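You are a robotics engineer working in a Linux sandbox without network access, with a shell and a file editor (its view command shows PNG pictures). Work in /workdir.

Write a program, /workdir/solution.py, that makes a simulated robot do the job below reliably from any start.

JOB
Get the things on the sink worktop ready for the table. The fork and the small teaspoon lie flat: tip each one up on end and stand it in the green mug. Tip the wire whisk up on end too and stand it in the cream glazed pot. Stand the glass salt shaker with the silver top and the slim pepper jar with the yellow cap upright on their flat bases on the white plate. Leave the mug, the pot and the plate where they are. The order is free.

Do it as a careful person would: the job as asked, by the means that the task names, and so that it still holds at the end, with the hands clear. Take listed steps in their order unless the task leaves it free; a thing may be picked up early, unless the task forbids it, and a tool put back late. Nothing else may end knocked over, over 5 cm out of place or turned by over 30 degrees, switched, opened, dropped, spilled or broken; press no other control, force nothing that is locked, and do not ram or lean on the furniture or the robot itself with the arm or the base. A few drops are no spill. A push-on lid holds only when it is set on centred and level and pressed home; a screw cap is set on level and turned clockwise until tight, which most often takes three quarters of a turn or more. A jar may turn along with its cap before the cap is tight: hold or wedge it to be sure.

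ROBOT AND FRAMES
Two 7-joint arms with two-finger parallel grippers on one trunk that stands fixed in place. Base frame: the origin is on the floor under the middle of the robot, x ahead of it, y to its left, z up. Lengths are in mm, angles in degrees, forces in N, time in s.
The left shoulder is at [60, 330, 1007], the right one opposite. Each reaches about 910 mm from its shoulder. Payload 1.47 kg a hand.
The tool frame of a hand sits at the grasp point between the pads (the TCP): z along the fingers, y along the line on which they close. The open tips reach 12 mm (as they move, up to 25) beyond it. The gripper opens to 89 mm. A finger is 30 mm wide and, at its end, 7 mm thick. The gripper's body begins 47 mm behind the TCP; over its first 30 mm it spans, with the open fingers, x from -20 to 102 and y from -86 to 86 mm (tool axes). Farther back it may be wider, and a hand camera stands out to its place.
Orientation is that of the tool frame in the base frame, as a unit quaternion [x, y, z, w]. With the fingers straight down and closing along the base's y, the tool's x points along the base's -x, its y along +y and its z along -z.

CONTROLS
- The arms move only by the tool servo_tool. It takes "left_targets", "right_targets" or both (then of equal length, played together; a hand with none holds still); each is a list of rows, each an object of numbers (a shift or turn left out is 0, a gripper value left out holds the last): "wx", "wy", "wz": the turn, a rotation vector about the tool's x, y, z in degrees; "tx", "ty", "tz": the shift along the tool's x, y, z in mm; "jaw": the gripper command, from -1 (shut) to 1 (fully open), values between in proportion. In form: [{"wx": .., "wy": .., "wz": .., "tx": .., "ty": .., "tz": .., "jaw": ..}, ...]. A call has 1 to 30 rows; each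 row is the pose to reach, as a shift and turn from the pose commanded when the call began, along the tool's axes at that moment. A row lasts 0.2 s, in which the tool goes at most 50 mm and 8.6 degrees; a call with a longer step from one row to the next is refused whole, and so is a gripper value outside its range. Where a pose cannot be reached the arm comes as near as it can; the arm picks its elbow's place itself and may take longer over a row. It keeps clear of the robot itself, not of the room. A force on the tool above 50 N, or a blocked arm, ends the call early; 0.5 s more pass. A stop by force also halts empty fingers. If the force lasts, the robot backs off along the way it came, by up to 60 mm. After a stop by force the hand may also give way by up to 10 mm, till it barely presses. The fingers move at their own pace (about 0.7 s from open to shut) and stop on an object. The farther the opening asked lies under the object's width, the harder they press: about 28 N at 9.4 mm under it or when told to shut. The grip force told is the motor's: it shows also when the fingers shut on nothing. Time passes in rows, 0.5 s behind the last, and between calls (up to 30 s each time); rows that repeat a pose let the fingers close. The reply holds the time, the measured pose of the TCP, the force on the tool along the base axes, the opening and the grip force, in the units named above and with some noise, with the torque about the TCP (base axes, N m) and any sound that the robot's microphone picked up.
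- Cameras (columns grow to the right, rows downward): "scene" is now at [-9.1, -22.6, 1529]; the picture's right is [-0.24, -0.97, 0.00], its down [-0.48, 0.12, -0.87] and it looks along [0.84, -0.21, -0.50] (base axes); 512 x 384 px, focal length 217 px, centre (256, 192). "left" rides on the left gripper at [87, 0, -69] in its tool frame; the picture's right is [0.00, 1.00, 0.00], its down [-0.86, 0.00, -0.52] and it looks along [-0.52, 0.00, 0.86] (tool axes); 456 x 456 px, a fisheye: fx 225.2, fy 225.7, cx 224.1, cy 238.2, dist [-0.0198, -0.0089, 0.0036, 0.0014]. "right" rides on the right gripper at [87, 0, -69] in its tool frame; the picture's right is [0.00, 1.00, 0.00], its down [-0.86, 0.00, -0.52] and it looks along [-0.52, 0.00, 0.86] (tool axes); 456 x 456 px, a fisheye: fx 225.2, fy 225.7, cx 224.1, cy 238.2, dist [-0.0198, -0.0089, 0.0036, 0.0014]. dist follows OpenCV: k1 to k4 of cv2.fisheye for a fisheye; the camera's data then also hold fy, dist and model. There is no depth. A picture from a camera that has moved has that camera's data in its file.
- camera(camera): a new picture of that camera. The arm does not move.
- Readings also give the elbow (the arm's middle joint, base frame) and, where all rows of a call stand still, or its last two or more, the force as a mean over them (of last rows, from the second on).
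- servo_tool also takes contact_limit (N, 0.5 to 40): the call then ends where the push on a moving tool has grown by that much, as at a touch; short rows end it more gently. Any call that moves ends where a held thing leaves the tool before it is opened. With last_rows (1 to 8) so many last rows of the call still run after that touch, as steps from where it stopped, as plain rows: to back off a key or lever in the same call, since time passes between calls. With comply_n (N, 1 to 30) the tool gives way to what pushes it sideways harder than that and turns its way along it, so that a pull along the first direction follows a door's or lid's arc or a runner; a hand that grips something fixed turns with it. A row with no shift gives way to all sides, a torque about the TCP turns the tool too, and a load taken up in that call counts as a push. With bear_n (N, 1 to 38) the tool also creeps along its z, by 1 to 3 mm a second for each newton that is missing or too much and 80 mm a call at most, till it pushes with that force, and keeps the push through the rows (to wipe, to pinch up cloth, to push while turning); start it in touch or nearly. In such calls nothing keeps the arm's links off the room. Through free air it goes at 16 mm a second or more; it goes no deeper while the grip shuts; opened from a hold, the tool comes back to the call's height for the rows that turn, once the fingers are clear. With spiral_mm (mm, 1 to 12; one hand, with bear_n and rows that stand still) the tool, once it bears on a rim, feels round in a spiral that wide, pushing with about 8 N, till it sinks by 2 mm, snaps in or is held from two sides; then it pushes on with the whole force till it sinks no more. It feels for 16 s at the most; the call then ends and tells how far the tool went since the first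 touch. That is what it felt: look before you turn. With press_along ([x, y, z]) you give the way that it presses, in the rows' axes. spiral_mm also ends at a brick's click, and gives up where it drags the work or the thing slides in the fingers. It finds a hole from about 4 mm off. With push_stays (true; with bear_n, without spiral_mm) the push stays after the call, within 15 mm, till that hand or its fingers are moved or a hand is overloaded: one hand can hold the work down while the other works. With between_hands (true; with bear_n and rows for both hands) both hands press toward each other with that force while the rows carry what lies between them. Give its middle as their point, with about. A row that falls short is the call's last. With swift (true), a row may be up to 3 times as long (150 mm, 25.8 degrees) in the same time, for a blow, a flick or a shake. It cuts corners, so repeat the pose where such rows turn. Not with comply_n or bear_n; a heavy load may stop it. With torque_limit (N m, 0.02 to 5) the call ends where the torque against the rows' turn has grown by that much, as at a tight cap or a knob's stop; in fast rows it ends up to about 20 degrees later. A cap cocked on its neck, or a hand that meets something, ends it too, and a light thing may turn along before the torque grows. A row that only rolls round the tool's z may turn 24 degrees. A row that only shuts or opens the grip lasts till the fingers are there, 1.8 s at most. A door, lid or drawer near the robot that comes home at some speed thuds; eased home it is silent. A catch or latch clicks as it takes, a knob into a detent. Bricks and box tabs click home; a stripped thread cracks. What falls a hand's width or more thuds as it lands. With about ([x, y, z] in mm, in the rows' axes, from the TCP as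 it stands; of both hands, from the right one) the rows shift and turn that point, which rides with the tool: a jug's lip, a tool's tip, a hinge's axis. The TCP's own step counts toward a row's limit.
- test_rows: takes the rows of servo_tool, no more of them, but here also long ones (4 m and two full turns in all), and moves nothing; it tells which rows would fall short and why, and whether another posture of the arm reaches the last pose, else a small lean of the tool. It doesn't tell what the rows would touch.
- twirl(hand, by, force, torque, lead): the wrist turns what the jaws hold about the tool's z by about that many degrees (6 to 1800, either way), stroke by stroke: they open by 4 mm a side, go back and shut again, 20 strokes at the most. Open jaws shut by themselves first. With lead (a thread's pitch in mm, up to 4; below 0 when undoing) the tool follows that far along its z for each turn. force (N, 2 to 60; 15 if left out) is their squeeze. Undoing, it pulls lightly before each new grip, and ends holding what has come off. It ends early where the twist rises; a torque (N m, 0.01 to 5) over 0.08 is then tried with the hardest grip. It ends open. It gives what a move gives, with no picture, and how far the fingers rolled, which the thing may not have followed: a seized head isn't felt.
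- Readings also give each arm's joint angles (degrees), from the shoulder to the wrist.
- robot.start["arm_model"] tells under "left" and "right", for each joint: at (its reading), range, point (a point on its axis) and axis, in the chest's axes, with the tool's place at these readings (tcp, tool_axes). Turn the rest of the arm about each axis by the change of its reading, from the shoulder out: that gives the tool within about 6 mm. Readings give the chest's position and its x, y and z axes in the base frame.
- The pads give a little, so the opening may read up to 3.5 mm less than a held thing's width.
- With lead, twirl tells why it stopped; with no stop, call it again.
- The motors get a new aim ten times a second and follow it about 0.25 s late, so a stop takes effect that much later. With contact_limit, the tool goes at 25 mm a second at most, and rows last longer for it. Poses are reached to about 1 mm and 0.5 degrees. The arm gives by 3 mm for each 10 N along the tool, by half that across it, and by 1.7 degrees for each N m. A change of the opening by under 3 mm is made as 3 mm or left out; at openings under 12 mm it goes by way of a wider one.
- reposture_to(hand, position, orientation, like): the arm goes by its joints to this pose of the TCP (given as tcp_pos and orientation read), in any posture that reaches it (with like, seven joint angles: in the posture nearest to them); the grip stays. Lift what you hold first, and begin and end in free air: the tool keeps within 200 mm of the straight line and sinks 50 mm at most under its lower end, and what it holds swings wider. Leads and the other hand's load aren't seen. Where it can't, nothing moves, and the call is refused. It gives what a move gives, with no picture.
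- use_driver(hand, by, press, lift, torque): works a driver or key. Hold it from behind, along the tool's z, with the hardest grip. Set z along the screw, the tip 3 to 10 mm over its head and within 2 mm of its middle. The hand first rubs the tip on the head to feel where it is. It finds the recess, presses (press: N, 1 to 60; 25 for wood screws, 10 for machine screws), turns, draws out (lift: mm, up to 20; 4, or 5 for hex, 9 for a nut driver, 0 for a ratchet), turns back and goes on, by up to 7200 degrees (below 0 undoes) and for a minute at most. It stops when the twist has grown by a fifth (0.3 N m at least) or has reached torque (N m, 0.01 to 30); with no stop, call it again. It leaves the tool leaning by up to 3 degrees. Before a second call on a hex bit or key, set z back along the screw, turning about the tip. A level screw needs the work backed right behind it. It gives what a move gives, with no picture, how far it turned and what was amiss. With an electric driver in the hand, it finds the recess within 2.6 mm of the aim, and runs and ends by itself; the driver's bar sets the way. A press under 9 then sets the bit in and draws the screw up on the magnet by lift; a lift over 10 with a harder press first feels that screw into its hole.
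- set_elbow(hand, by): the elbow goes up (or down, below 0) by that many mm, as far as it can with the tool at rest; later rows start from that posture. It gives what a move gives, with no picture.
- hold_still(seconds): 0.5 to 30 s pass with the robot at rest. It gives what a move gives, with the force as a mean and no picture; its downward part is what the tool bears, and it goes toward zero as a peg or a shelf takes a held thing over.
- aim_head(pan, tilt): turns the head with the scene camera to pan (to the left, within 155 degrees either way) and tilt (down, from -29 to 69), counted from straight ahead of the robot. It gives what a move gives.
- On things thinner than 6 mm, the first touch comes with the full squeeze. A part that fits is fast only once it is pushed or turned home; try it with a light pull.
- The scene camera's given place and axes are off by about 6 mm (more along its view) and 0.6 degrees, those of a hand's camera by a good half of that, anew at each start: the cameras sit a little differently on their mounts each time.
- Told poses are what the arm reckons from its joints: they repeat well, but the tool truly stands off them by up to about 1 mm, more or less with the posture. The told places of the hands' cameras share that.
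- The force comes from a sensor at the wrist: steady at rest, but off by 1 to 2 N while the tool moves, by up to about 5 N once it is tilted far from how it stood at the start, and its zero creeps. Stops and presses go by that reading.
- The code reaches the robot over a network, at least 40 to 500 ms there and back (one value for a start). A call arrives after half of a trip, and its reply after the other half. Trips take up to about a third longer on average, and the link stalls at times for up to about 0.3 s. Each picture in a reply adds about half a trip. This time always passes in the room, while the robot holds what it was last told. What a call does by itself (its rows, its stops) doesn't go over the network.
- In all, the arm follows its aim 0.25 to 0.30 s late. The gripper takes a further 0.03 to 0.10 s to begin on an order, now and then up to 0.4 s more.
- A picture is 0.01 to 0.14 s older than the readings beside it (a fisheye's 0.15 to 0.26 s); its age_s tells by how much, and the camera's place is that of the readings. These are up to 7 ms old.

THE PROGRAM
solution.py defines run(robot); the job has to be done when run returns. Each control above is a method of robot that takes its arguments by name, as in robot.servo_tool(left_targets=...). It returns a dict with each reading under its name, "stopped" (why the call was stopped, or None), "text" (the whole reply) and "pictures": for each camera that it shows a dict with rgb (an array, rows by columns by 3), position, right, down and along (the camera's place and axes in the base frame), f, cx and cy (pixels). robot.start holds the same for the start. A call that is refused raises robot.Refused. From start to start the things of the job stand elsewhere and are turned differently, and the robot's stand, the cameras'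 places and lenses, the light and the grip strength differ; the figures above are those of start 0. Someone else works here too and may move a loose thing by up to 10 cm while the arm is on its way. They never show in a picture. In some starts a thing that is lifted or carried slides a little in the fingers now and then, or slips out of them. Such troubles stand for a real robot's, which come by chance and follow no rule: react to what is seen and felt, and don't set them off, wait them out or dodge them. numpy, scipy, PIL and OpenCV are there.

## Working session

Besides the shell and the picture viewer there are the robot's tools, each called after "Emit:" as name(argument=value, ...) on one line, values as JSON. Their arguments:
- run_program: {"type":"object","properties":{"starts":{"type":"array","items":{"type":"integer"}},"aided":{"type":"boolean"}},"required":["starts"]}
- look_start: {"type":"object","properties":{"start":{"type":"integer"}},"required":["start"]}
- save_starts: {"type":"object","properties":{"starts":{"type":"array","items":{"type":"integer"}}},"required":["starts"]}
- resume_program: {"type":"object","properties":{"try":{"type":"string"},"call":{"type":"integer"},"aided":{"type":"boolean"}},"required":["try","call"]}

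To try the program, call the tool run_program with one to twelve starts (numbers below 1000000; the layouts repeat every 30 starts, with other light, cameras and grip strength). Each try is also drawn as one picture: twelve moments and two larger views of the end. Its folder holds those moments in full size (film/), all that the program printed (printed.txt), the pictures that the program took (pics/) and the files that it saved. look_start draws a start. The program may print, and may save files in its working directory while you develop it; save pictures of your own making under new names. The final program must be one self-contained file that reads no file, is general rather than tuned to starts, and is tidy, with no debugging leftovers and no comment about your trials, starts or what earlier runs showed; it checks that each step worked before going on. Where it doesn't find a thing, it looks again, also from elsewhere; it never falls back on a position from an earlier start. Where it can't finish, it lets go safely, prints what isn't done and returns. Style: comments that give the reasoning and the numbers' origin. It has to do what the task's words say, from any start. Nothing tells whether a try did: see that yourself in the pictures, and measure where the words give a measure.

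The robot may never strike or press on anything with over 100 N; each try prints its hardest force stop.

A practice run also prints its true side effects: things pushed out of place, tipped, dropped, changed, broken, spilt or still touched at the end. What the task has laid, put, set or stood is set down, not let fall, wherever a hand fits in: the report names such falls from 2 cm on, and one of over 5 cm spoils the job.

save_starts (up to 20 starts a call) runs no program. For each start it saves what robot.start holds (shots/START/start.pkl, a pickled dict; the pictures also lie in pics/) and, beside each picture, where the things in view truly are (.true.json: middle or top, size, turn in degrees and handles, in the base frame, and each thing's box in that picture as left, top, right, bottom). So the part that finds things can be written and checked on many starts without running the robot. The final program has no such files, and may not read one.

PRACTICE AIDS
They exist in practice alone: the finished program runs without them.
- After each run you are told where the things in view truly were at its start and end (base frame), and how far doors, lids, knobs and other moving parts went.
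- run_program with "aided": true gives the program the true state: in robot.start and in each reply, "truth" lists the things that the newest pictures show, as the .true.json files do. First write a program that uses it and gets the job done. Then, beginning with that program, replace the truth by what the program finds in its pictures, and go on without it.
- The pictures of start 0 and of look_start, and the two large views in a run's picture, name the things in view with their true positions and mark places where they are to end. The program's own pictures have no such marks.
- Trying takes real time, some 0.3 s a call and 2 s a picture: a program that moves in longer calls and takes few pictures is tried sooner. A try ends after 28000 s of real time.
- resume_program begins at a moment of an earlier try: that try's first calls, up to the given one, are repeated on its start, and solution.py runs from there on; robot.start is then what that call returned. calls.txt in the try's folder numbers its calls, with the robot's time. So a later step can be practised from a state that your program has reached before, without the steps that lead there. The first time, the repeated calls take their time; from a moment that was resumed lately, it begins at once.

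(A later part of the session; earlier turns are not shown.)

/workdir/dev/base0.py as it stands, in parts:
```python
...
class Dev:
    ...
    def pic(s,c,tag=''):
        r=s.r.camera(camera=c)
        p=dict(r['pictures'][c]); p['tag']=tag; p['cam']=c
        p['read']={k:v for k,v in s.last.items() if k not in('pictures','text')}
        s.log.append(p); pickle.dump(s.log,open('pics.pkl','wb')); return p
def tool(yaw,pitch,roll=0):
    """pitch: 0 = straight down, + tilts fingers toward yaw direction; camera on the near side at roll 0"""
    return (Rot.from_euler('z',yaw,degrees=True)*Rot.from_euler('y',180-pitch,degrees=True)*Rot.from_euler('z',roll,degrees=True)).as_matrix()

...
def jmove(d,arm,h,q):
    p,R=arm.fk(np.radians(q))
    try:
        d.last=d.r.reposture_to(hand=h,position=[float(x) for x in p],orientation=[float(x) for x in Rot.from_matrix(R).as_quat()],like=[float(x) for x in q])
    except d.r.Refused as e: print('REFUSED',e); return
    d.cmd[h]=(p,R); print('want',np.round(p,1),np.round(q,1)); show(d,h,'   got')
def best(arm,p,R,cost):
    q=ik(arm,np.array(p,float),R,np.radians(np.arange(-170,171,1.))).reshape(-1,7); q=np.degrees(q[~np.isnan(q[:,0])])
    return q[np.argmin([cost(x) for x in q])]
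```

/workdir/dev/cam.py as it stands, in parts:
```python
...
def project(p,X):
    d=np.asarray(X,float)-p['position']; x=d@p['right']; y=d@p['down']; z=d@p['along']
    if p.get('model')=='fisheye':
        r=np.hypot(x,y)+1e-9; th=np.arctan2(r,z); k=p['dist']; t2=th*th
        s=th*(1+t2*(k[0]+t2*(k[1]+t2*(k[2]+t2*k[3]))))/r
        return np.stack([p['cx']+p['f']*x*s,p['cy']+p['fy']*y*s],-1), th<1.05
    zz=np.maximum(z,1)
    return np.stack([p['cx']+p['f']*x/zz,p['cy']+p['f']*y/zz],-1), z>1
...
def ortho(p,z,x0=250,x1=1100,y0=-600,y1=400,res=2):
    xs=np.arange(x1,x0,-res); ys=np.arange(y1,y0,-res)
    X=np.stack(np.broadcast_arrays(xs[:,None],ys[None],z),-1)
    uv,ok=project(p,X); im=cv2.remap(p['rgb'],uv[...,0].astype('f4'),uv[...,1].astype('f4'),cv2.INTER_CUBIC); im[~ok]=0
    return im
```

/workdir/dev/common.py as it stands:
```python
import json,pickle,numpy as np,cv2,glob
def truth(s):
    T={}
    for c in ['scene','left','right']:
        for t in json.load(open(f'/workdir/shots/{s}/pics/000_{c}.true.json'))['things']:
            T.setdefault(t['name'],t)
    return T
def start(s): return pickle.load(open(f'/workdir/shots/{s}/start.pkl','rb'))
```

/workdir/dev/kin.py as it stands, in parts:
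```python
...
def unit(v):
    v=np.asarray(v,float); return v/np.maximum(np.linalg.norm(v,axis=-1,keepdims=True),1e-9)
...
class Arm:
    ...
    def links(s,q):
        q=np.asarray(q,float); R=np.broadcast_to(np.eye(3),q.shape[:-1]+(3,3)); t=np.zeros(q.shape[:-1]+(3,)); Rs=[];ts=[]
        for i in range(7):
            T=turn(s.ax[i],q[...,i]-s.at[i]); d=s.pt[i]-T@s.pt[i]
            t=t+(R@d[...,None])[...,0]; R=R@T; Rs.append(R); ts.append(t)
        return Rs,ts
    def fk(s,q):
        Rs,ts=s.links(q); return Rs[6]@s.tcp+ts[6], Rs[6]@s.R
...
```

View /workdir/pics/a.png

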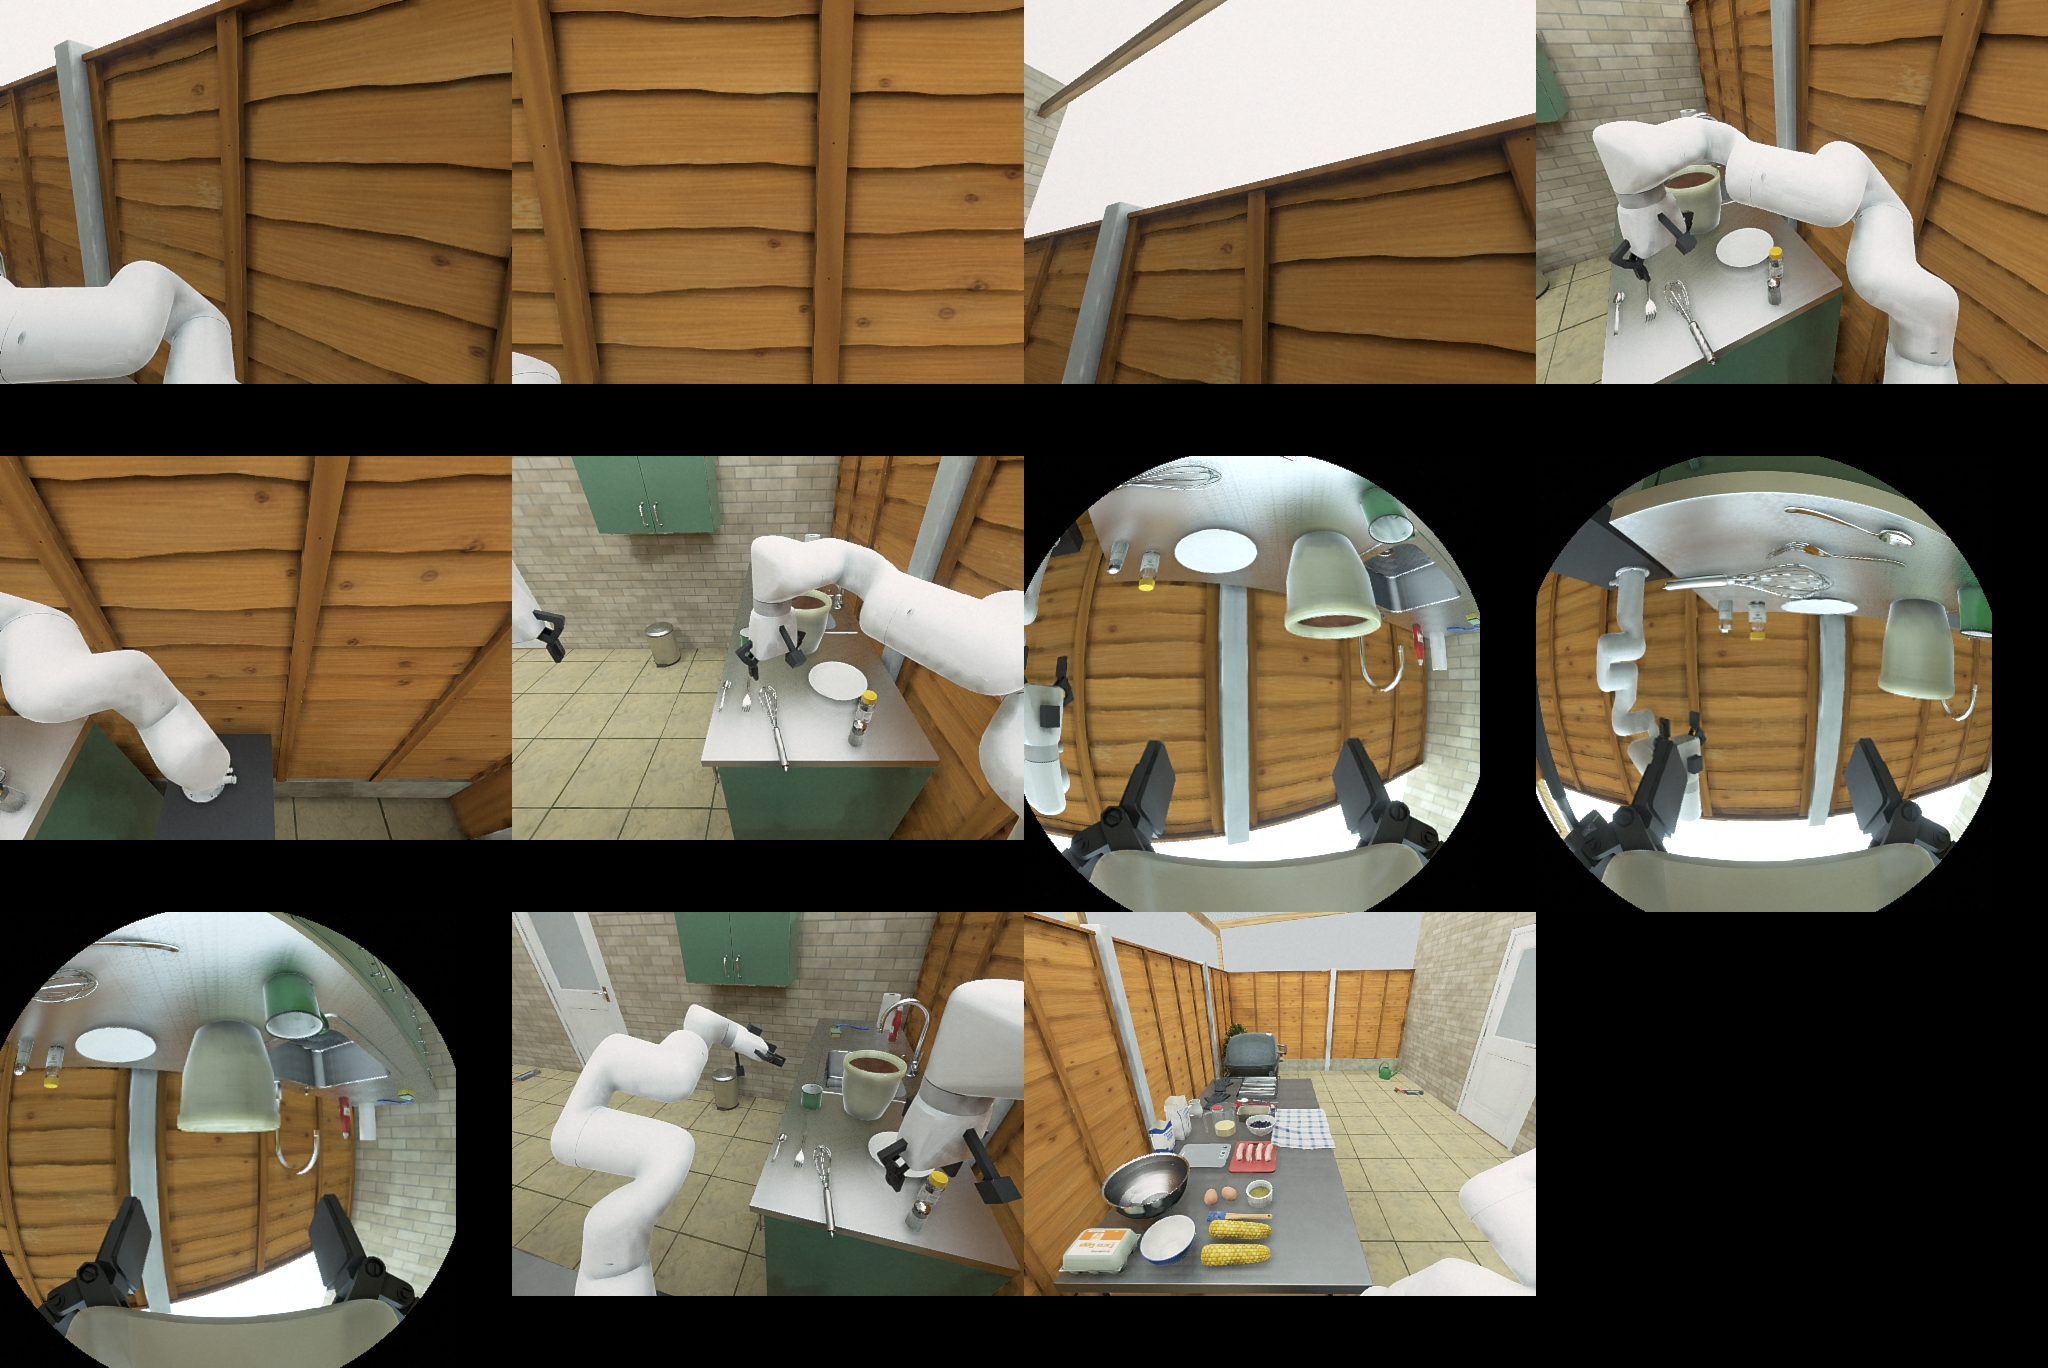

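```bash
cd /workdir; cat dev/kin.py dev/base0.py > solution.py; cat >> solution.py <<'E'
def skel(a,q):
    Rs,ts=a.links(np.radians(q)); P=[Rs[i]@a.pt[i]+ts[i] for i in (3,4,6)]+[Rs[6]@a.tcp+ts[6]]
    return np.array(P)
def run(robot):
    d=Dev(robot); A={h:Arm(robot.start,h) for h in('left','right')}; rng=np.random.default_rng(0)
    for h,o,sg in(('left','right',1),('right','left',-1)):
        jmove(d,A[h],h,np.array([0,10,0,70,0,90,-90.]))
        R=tool(sg*125,95,180)
        jmove(d,A[o],o,best(A[o],[560,-sg*250,1230],R,lambda q:np.sum((q-[0,20,0,80,0,0,0])**2*[1,1,1,1,.1,.1,.1])))
        d.last=robot.aim_head(pan=sg*52,tilt=33)
        q=np.array([0,10,0,70,0,90,-90.]); n=0
        while n<32:
            c=np.clip(q+rng.normal(size=7)*[35,25,45,25,70,45,80],[-80,-20,-120,30,-160,-80,-160],[50,70,120,130,160,150,160])
            ok=True
            for t in np.linspace(0.1,1,10):
                P=skel(A[h],q+(c-q)*t)
                ok&=P[:,2].min()>1090 and P[1:,2].min()>1170 and P[:,0].max()<720 and P[1:,0].min()>150 and (sg*P[:,1]).min()>170 and (sg*P[:,1]).max()<800 and P[:,2].max()<1560
            if not ok: continue
            t=d.last['clock']; jmove(d,A[h],h,c)
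            if d.last['clock']==t: continue
            q=np.array(d.last[h+'_joint angles']); n+=1
            d.pic('scene',h); d.pic(o,h)
E
```

```text
(no output)
```

Emit:
run_program(starts=[0])

```text
start 0: the program ran to its end; ended at 200 s after 204 calls; force stops 0; side effects: none; picture: runs/006_start0/film.png
truly, at the start (base frame, mm): teaspoon middle [509.0, -269.0, 917.0], turned 91.0 degrees; enamel mug middle [542.0, 30.0, 950.0], turned -36.0 degrees; fork middle [565.0, -233.0, 921.0], turned -90.0 degrees; whisk middle [640.0, -270.0, 937.0], turned -92.0 degrees; glazed plant pot middle [826.0, 59.0, 1017.0], turned -86.0 degrees; spice jar middle [646.0, -461.0, 960.0], turned -17.0 degrees; side plate top [883.0, -356.0, 916.0], turned -16.0 degrees; salt shaker middle [767.0, -192.0, 954.0], turned -20.0 degrees
truly, at the end (base frame, mm): teaspoon middle [509.0, -269.0, 917.0], turned 91.0 degrees; enamel mug middle [542.0, 30.0, 950.0], turned -36.0 degrees; fork middle [565.0, -233.0, 921.0], turned -90.0 degrees; whisk middle [640.0, -270.0, 937.0], turned -92.0 degrees; glazed plant pot middle [826.0, 59.0, 1017.0], turned -86.0 degrees; spice jar middle [646.0, -461.0, 960.0], turned -17.0 degrees; side plate top [883.0, -356.0, 916.0], turned -16.0 degrees; salt shaker middle [767.0, -192.0, 954.0], turned -20.0 degrees
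truly, parts that move: tap spout turns from 0 (shut) to 60 (open) degrees: 0 at the start, 0 to 0 on the way, 0 at the end; right wall cupboard door turns from 0 (shut) to 108 (open) degrees: 0 at the start, 0 to 0 on the way, 0 at the end
.1  -41.5  -16.1]
   got t 170.8 right [561.4, -531.2, 1323.9] [48.2, -10.8, -84.9, 88.1, -119.4, -42.3, -17.7] elbow [66.1, -402.1, 1296.1] F [0.6, -0.6, 0.2] w 88.9 None
want [ 419.3 -286.9 1477.4] [ 27.9  -9.4 -54.1  78.9 -94.5 -80.    5.7]
   got t 173.0 right [419.4, -286.4, 1477.6] [29.4, -10.0, -54.7, 79.1, -95.2, -79.2, 5.8] elbow [63.0, -378.2, 1301.1] F [0.1, 0.0, -0.2] w 88.9 None
want [ 383.4 -399.3 1465.4] [   1.6  -16.7  -45.1   93.1  -91.6  -80.  -118.9]
   got t 176.7 right [383.0, -399.1, 1465.8] [0.9, -16.7, -44.6, 93.3, -91.3, -80.1, -119.2] elbow [12.1, -368.0, 1297.9] F [0.6, -0.3, 0.2] w 88.9 None
want [ 522.3 -306.1 1467.3] [  36.8  -20.   -48.7   98.1  -90.4  -41.3 -160. ]
   got t 179.0 right [522.8, -305.8, 1467.4] [36.1, -19.7, -48.3, 98.4, -89.5, -41.7, -160.6] elbow [29.9, -400.9, 1295.0] F [0.6, -0.8, 0.2] w 88.9 None
want [ 597.8 -520.5 1314.9] [  14.9  -20.   -30.1  113.4 -124.9   18.2 -160. ]
   got t 181.5 right [597.5, -519.6, 1315.2] [12.4, -19.6, -28.2, 113.2, -124.9, 17.1, -159.5] elbow [12.0, -366.0, 1299.1] F [0.7, 0.3, 0.1] w 88.9 None
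REFUSED it found no way there; nothing moved
want [ 513.7 -203.7 1213.6] [  50.   -20.   -39.5  103.7 -160.   -36.6 -154.7]
   got t 184.1 right [513.7, -203.5, 1213.6] [47.9, -19.5, -38.1, 103.7, -158.6, -36.9, -155.8] elbow [45.1, -394.9, 1296.9] F [0.7, -0.4, -0.2] w 88.9 None
want [ 659.3 -516.4 1195. ] [  38.     5.1  -60.7   93.2 -160.   -12.5  -27. ]
   got t 188.0 right [659.4, -516.4, 1195.5] [41.3, 5.4, -64.4, 93.4, -158.3, -12.4, -28.6] elbow [129.1, -333.0, 1296.9] F [0.2, -0.2, 0.0] w 88.9 None
want [ 490.8 -316.7 1458.3] [ 47.8 -20.   -9.9  86.6 -72.   87.  -27.8]
   got t 191.3 right [491.0, -316.5, 1459.0] [45.1, -19.7, -8.2, 86.4, -71.1, 86.3, -28.0] elbow [29.9, -371.0, 1299.9] F [0.2, -0.1, 0.1] w 88.9 None
want [ 453.9 -204.1 1321. ] [ 48.4 -20.  -15.7  85.3 -19.9  90.   39.7]
   got t 193.9 right [454.5, -203.8, 1320.9] [43.9, -19.7, -12.8, 85.5, -18.3, 89.3, 38.9] elbow [31.9, -373.0, 1299.8] F [0.2, -0.4, -0.5] w 88.9 None
want [ 408.5 -571.6 1248.4] [ 36.4   1.6 -44.6  82.4 -49.1 113.6 -53.3]
   got t 197.0 right [408.5, -571.6, 1248.7] [25.4, 1.4, -33.3, 82.2, -49.3, 114.0, -53.1] elbow [118.1, -334.0, 1299.1] F [0.4, 0.0, 0.2] w 88.9 None
want [ 209.1 -514.5 1206. ] [ 49.  -13.5 -73.4  86.  -18.7 150.  -74.9]
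   got t 199.3 right [209.8, -514.4, 1206.4] [48.0, -12.6, -73.1, 86.0, -18.7, 149.8, -76.0] elbow [63.9, -400.1, 1296.1] F [0.1, 0.1, 0.1] w 88.9 None
```

```bash
cd /workdir/dev; grep -c REFUSED ../runs/006_start0/printed.txt; grep REFUSED ../runs/006_start0/printed.txt | sort | uniq -c; cat > carve.py <<'E'
from common import *; from kin import *; from cam import *
L=pickle.load(open('../runs/006_start0/pics.pkl','rb')); d=start(0)
vis=[]; OUT={}
for h in('left','right'):
    a=Arm(d,h); views=[]
    for cam in('scene','right' if h=='left' else 'left'):
        P=[p for p in L if p['tag']==h and p['cam']==cam]
        I=np.array([cv2.GaussianBlur(p['rgb'],(0,0),.7) for p in P]).astype('f4')
        c=I/(I.sum(-1,keepdims=True)+1); sat=(I.max(-1)-I.min(-1))/(I.max(-1)+1)
        # background: the median of the most coloured third of the samples
        idx=np.argsort(-sat,0)[:max(3,len(P)//5)]
        bg=np.median(np.take_along_axis(c,idx[...,None],0),0); bsat=np.median(np.take_along_axis(sat,idx,0),0)
        for p,ci,si,Ii in zip(P,c,sat,I):
            isbg=(np.abs(ci-bg).sum(-1)<0.03)&(si>0.13)&(Ii.max(-1)>75)|(si>.4)&(Ii.max(-1)>75)
            isbg=cv2.morphologyEx(isbg.astype('u1'),cv2.MORPH_OPEN,np.ones((3,3)))
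            views.append((p,isbg))
        vis+= [cv2.resize(np.where(m[...,None],p['rgb']//4,p['rgb']),(400,350)) for p,m in views[-2:]]
    # voxels in the zero posture, per link
    rng={0:(900,1080),1:(930,1200),2:(1130,1400),3:(1220,1540),4:(1470,1720),5:(1570,1800),6:(1690,1920)}
    for k,(z0,z1) in rng.items():
        g=np.stack(np.meshgrid(np.arange(-200,201,5)+60,np.arange(-170,171,5)+a.pt[0,1],np.arange(z0,z1,5),indexing='ij'),-1); X=g.reshape(-1,3)
        cnt=np.zeros(len(X),int)
        for p,m in views:
            Rs,ts=a.links(np.radians(p['read'][h+'_joint angles'])); live=np.nonzero(cnt<3)[0]
            uv,ok=project(p,X[live]@Rs[k].T+ts[k]); uv=np.round(uv).astype(int)
            ok&=(uv>=0).all(1)&(uv[:,0]<m.shape[1])&(uv[:,1]<m.shape[0])
            cnt[live[ok]]+=m[uv[ok,1],uv[ok,0]]
        OUT[h,k]=X[cnt<2]-a.pt[0]
pickle.dump(OUT,open('hull.pkl','wb'))
cv2.imwrite('../pics/a.png',np.vstack([np.hstack(vis[:4]),np.hstack(vis[4:])])[:,:,::-1])
E
python3 carve.py; cat > hullview.py <<'E'
import pickle,numpy as np,cv2
O=pickle.load(open('hull.pkl','rb')); cols=[(255,0,0),(0,160,0),(0,0,255),(200,150,0),(200,0,200),(0,170,200),(0,0,0)]
ims=[]
for h in('left','right'):
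  for ax in(0,1):
    im=np.full((1050,420,3),255,np.uint8)
    for v in range(-200,201,50): cv2.line(im,(v+210,0),(v+210,1050),(150,)*3 if v==0 else (225,)*3)
    for z in range(-100,951,50): cv2.line(im,(0,940-z),(420,940-z),(225,)*3); cv2.putText(im,str(z),(0,940-z),0,.4,(0,0,0))
    for k in range(7):
        m=np.zeros((1050,420),'u1')
        for p in np.unique(np.round(O[h,k][:,[ax,2]]).astype(int),axis=0): cv2.rectangle(m,(p[0]+207,937-p[1]),(p[0]+213,943-p[1]),1,-1)
        cv2.drawContours(im,cv2.findContours(m,0,1)[0],-1,cols[k],2)
    cv2.putText(im,h+' '+'xy'[ax],(150,20),0,.7,(0,0,0)); ims.append(im)
cv2.imwrite('../pics/b.png',np.hstack(ims))
E
python3 hullview.py
```

```text
7
      7 REFUSED it found no way there; nothing moved
```

View /workdir/pics/b.png

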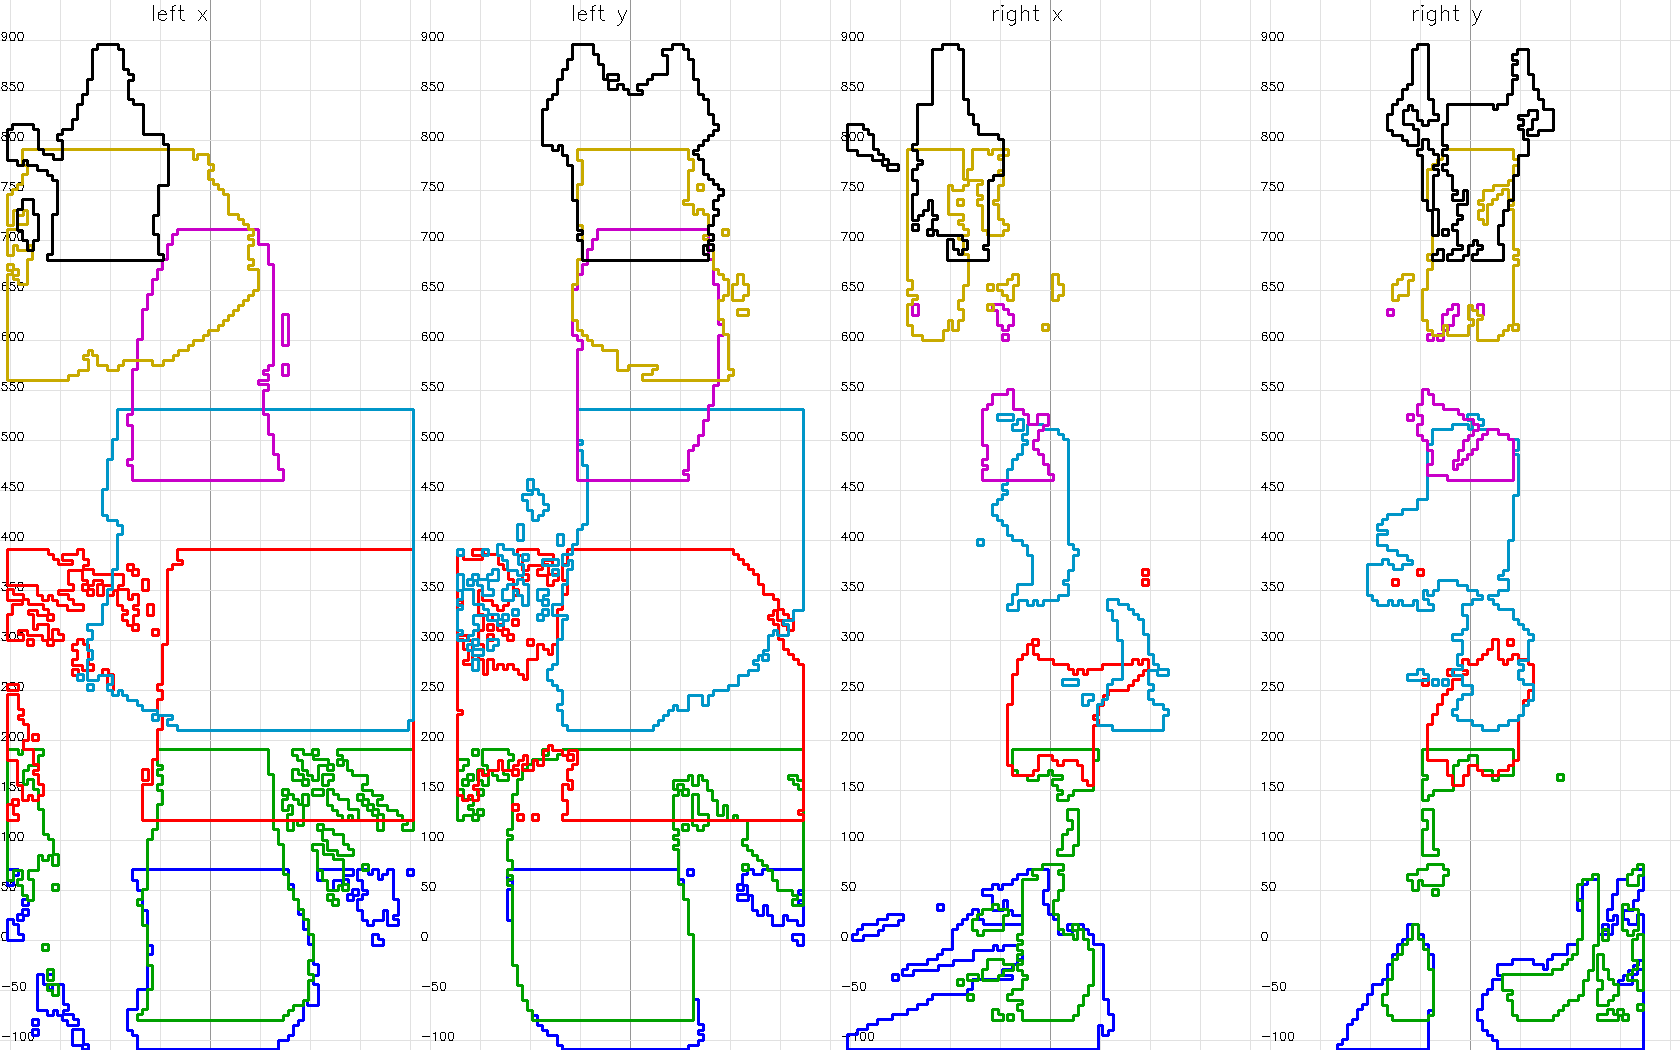

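```bash
cd /workdir/dev; cat > rect.py <<'E'
from common import *; from kin import *; from cam import *
L=pickle.load(open('../runs/006_start0/pics.pkl','rb')); d=start(0)
rows=[]
for h in('left','right'):
    a=Arm(d,h); ims=[]
    for k,c in((1,(0,0,60)),(2,(25,0,260)),(3,(0,0,380)),(4,(-25,0,590)),(5,(-70,0,680))):
      for ax in (1,):
        c=np.array(c,float); best=[]
        for p in L:
            if p['tag']!=h: continue
            Rs,ts=a.links(np.radians(p['read'][h+'_joint angles'])); C=Rs[k]@(c+a.pt[0])+ts[k]; v=p['position']-C
            uv,ok=project(p,C); H,W=p['rgb'].shape[:2]
            if ok and 50<uv[0]<W-50 and 50<uv[1]<H-70-(60 if p['cam']!='scene' else 0): best.append((abs(unit(v)@Rs[k][:,1-ax]),p,Rs[k],ts[k]))
        sc,p,R,t=max(best,key=lambda b:b[0])
        u,z=np.meshgrid(np.arange(-170,170),np.arange(200,-200,-1)+c[2]); X=np.zeros(u.shape+(3,))+c; X[...,ax]=u; X[...,2]=z
        uv,ok=project(p,(X+a.pt[0])@R.T+t); im=cv2.remap(p['rgb'],uv[...,0].astype('f4'),uv[...,1].astype('f4'),cv2.INTER_CUBIC)
        im=(255*(im/255.)**1.8).astype('u1')
        for v in range(-150,151,50): cv2.line(im,(v+170,0),(v+170,400),(255,0,0) if v==0 else (0,200,255))
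        for zz in range(-200,900,50):
            y=int(200+c[2]-zz); cv2.line(im,(0,y),(340,y),(0,200,255)); cv2.putText(im,str(zz),(0,y),0,.4,(255,0,0))
        cv2.putText(im,f'{h} L{k+1} {"xy"[ax]} {sc:.2f}',(60,15),0,.5,(255,0,0),2); ims.append(im)
    rows.append(np.hstack(ims))
cv2.imwrite('../pics/a.png',np.vstack(rows)[:,:,::-1])
E
python3 rect.py
```

```text
(no output)
```

View /workdir/pics/a.png

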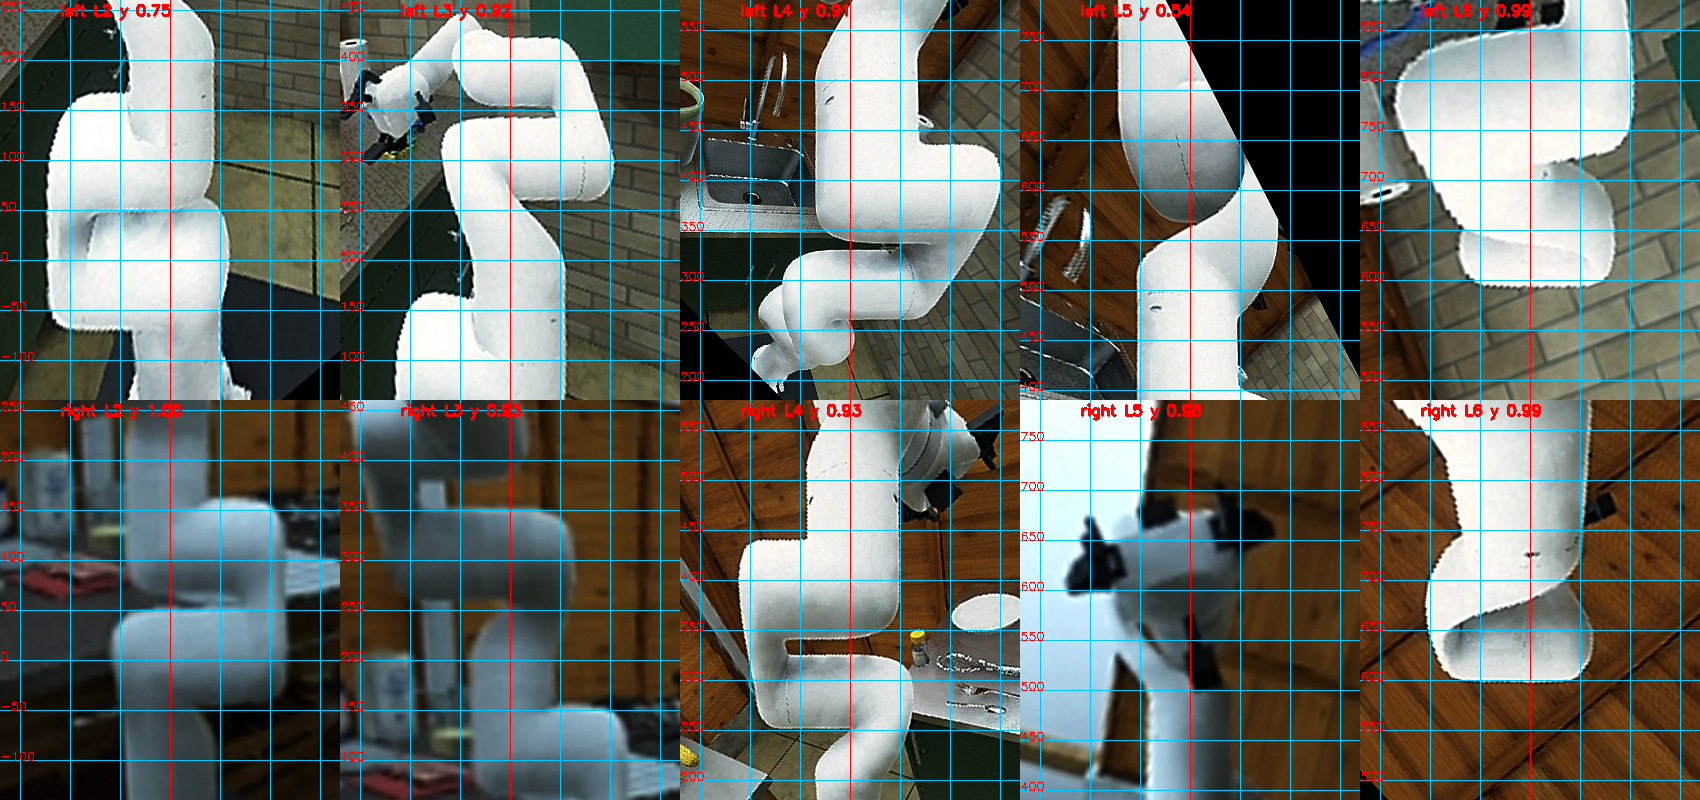

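```bash
cd /workdir/dev; cat > sph.py <<'E'
from common import *; from kin import *; from cam import *
# link, x, y(outward), z, r  in the zero posture from the shoulder
ARM=np.array([
(1,0,10,0,62),(1,0,-75,0,60),(1,0,-75,55,58),(1,0,-75,110,60),(1,0,-5,110,58),
(2,0,0,170,52),(2,15,-10,230,52),(2,52,-25,293,52),(2,52,20,293,50),
(3,52,68,293,50),(3,15,78,340,48),(3,-22,70,388,54),(3,-25,5,388,56),(3,-25,0,445,54),
(4,-25,0,500,54),(4,-25,25,555,52),(4,-25,45,600,46),(4,-25,42,636,48),
(5,-25,-22,636,48),(5,-65,-15,636,50),(5,-101,0,640,52),(5,-101,0,690,52)],float)
HAND=np.array([(0,0,-150,52),(0,12,-112,52),(0,-12,-112,52),(0,25,-72,28),(0,-25,-72,28),(88,0,-82,26),(60,0,-105,14),(0,62,-62,25),(0,-62,-62,25)],float)
def spheres(a,h,q):
    Rs,ts=a.links(q); sg=1 if h=='left' else -1
    P=[Rs[int(k)]@(a.pt[0]+[x,sg*y,z])+ts[int(k)] for k,x,y,z,r in ARM]
    p,R=a.fk(q); return np.r_[P,HAND[:,:3]@R.T+p],np.r_[ARM[:,4],HAND[:,3]]
if __name__=='__main__':
    L=pickle.load(open('../runs/006_start0/pics.pkl','rb')); d=start(0); ims=[]
    for i in (4,14,22,40,72,84,100,116):
        p=L[i]; h=p['tag']; P,r=spheres(Arm(d,h),h,np.radians(p['read'][h+'_joint angles'])); m=np.zeros(p['rgb'].shape[:2],'u1')
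        for c,rr in zip(P,r):
            v=unit(c-p['position']); e1=unit(np.cross(v,[0,0,1])); e2=np.cross(v,e1); t=np.linspace(0,6.28,24)[:,None]
            uv,ok=project(p,c+rr*(np.cos(t)*e1+np.sin(t)*e2)); cv2.fillConvexPoly(m,uv.astype('i4'),1)
        im=p['rgb'].copy(); cv2.drawContours(im,cv2.findContours(m,1,1)[0],-1,(255,0,0),1); ims.append(im[:384,:512])
    cv2.imwrite('../pics/a.png',np.vstack([np.hstack(ims[:4]),np.hstack(ims[4:])])[:,:,::-1])
    a=Arm(start(1),'right')
    for q in ([-38.5,48.2,116,86,-46.3,111.8,-143.8],[-36.5,47.3,114.6,85.0,-46.1,111.6,-143.6],[-39.3,47.0,117.2,86.6,-45.1,112.3,-143.5],[37,-25.5,3.1,103.3,-3.9,102.2,-168.8],[-44.8,25.1,92.9,64.0,-37.4,102.3,-147.2]):
        P,r=spheres(a,'right',np.radians(q)); i=np.argmin(P[:,1]-r); print(i,P[i].round(),(P[i,1]-r[i]).round())
    for s in range(30):
        d=start(s); P,r=spheres(Arm(d,'right'),'right',np.radians(d['right_joint angles']))
        im=ortho(d['pictures']['right'],910,x0=380,x1=480,y0=-600,y1=-200,res=1).astype(float).mean(0); g=np.diff(cv2.GaussianBlur((im[:,2]/(im[:,0]+1))[None],(0,0),2)[0])
        print(s,(P[:,1]-r).min().round(),-200-np.argmin(g),end=' | ')
E
python3 sph.py
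```

```text
6 [ 192. -423. 1172.] -475.0
6 [ 193. -417. 1174.] -469.0
6 [ 187. -423. 1175.] -475.0
9 [  39. -427. 1296.] -477.0
10 [ 270. -423. 1290.] -471.0
0 -495.0 -515 | 1 -457.0 -425 | 2 -478.0 -430 | 3 -441.0 -547 | 4 -477.0 -390 | 5 -467.0 -436 | 6 -424.0 -539 | 7 -477.0 -427 | 8 -412.0 -442 | 9 -438.0 -435 | 10 -477.0 -432 | 11 -473.0 -434 | 12 -444.0 -434 | 13 -450.0 -430 | 14 -476.0 -432 | 15 -475.0 -429 | 16 -462.0 -436 | 17 -453.0 -433 | 18 -467.0 -433 | 19 -429.0 -428 | 20 -474.0 -429 | 21 -445.0 -438 | 22 -450.0 -431 | 23 -474.0 -438 | 24 -473.0 -441 | 25 -478.0 -434 | 26 -477.0 -432 | 27 -466.0 -433 | 28 -474.0 -438 | 29 -464.0 -413 | 
```

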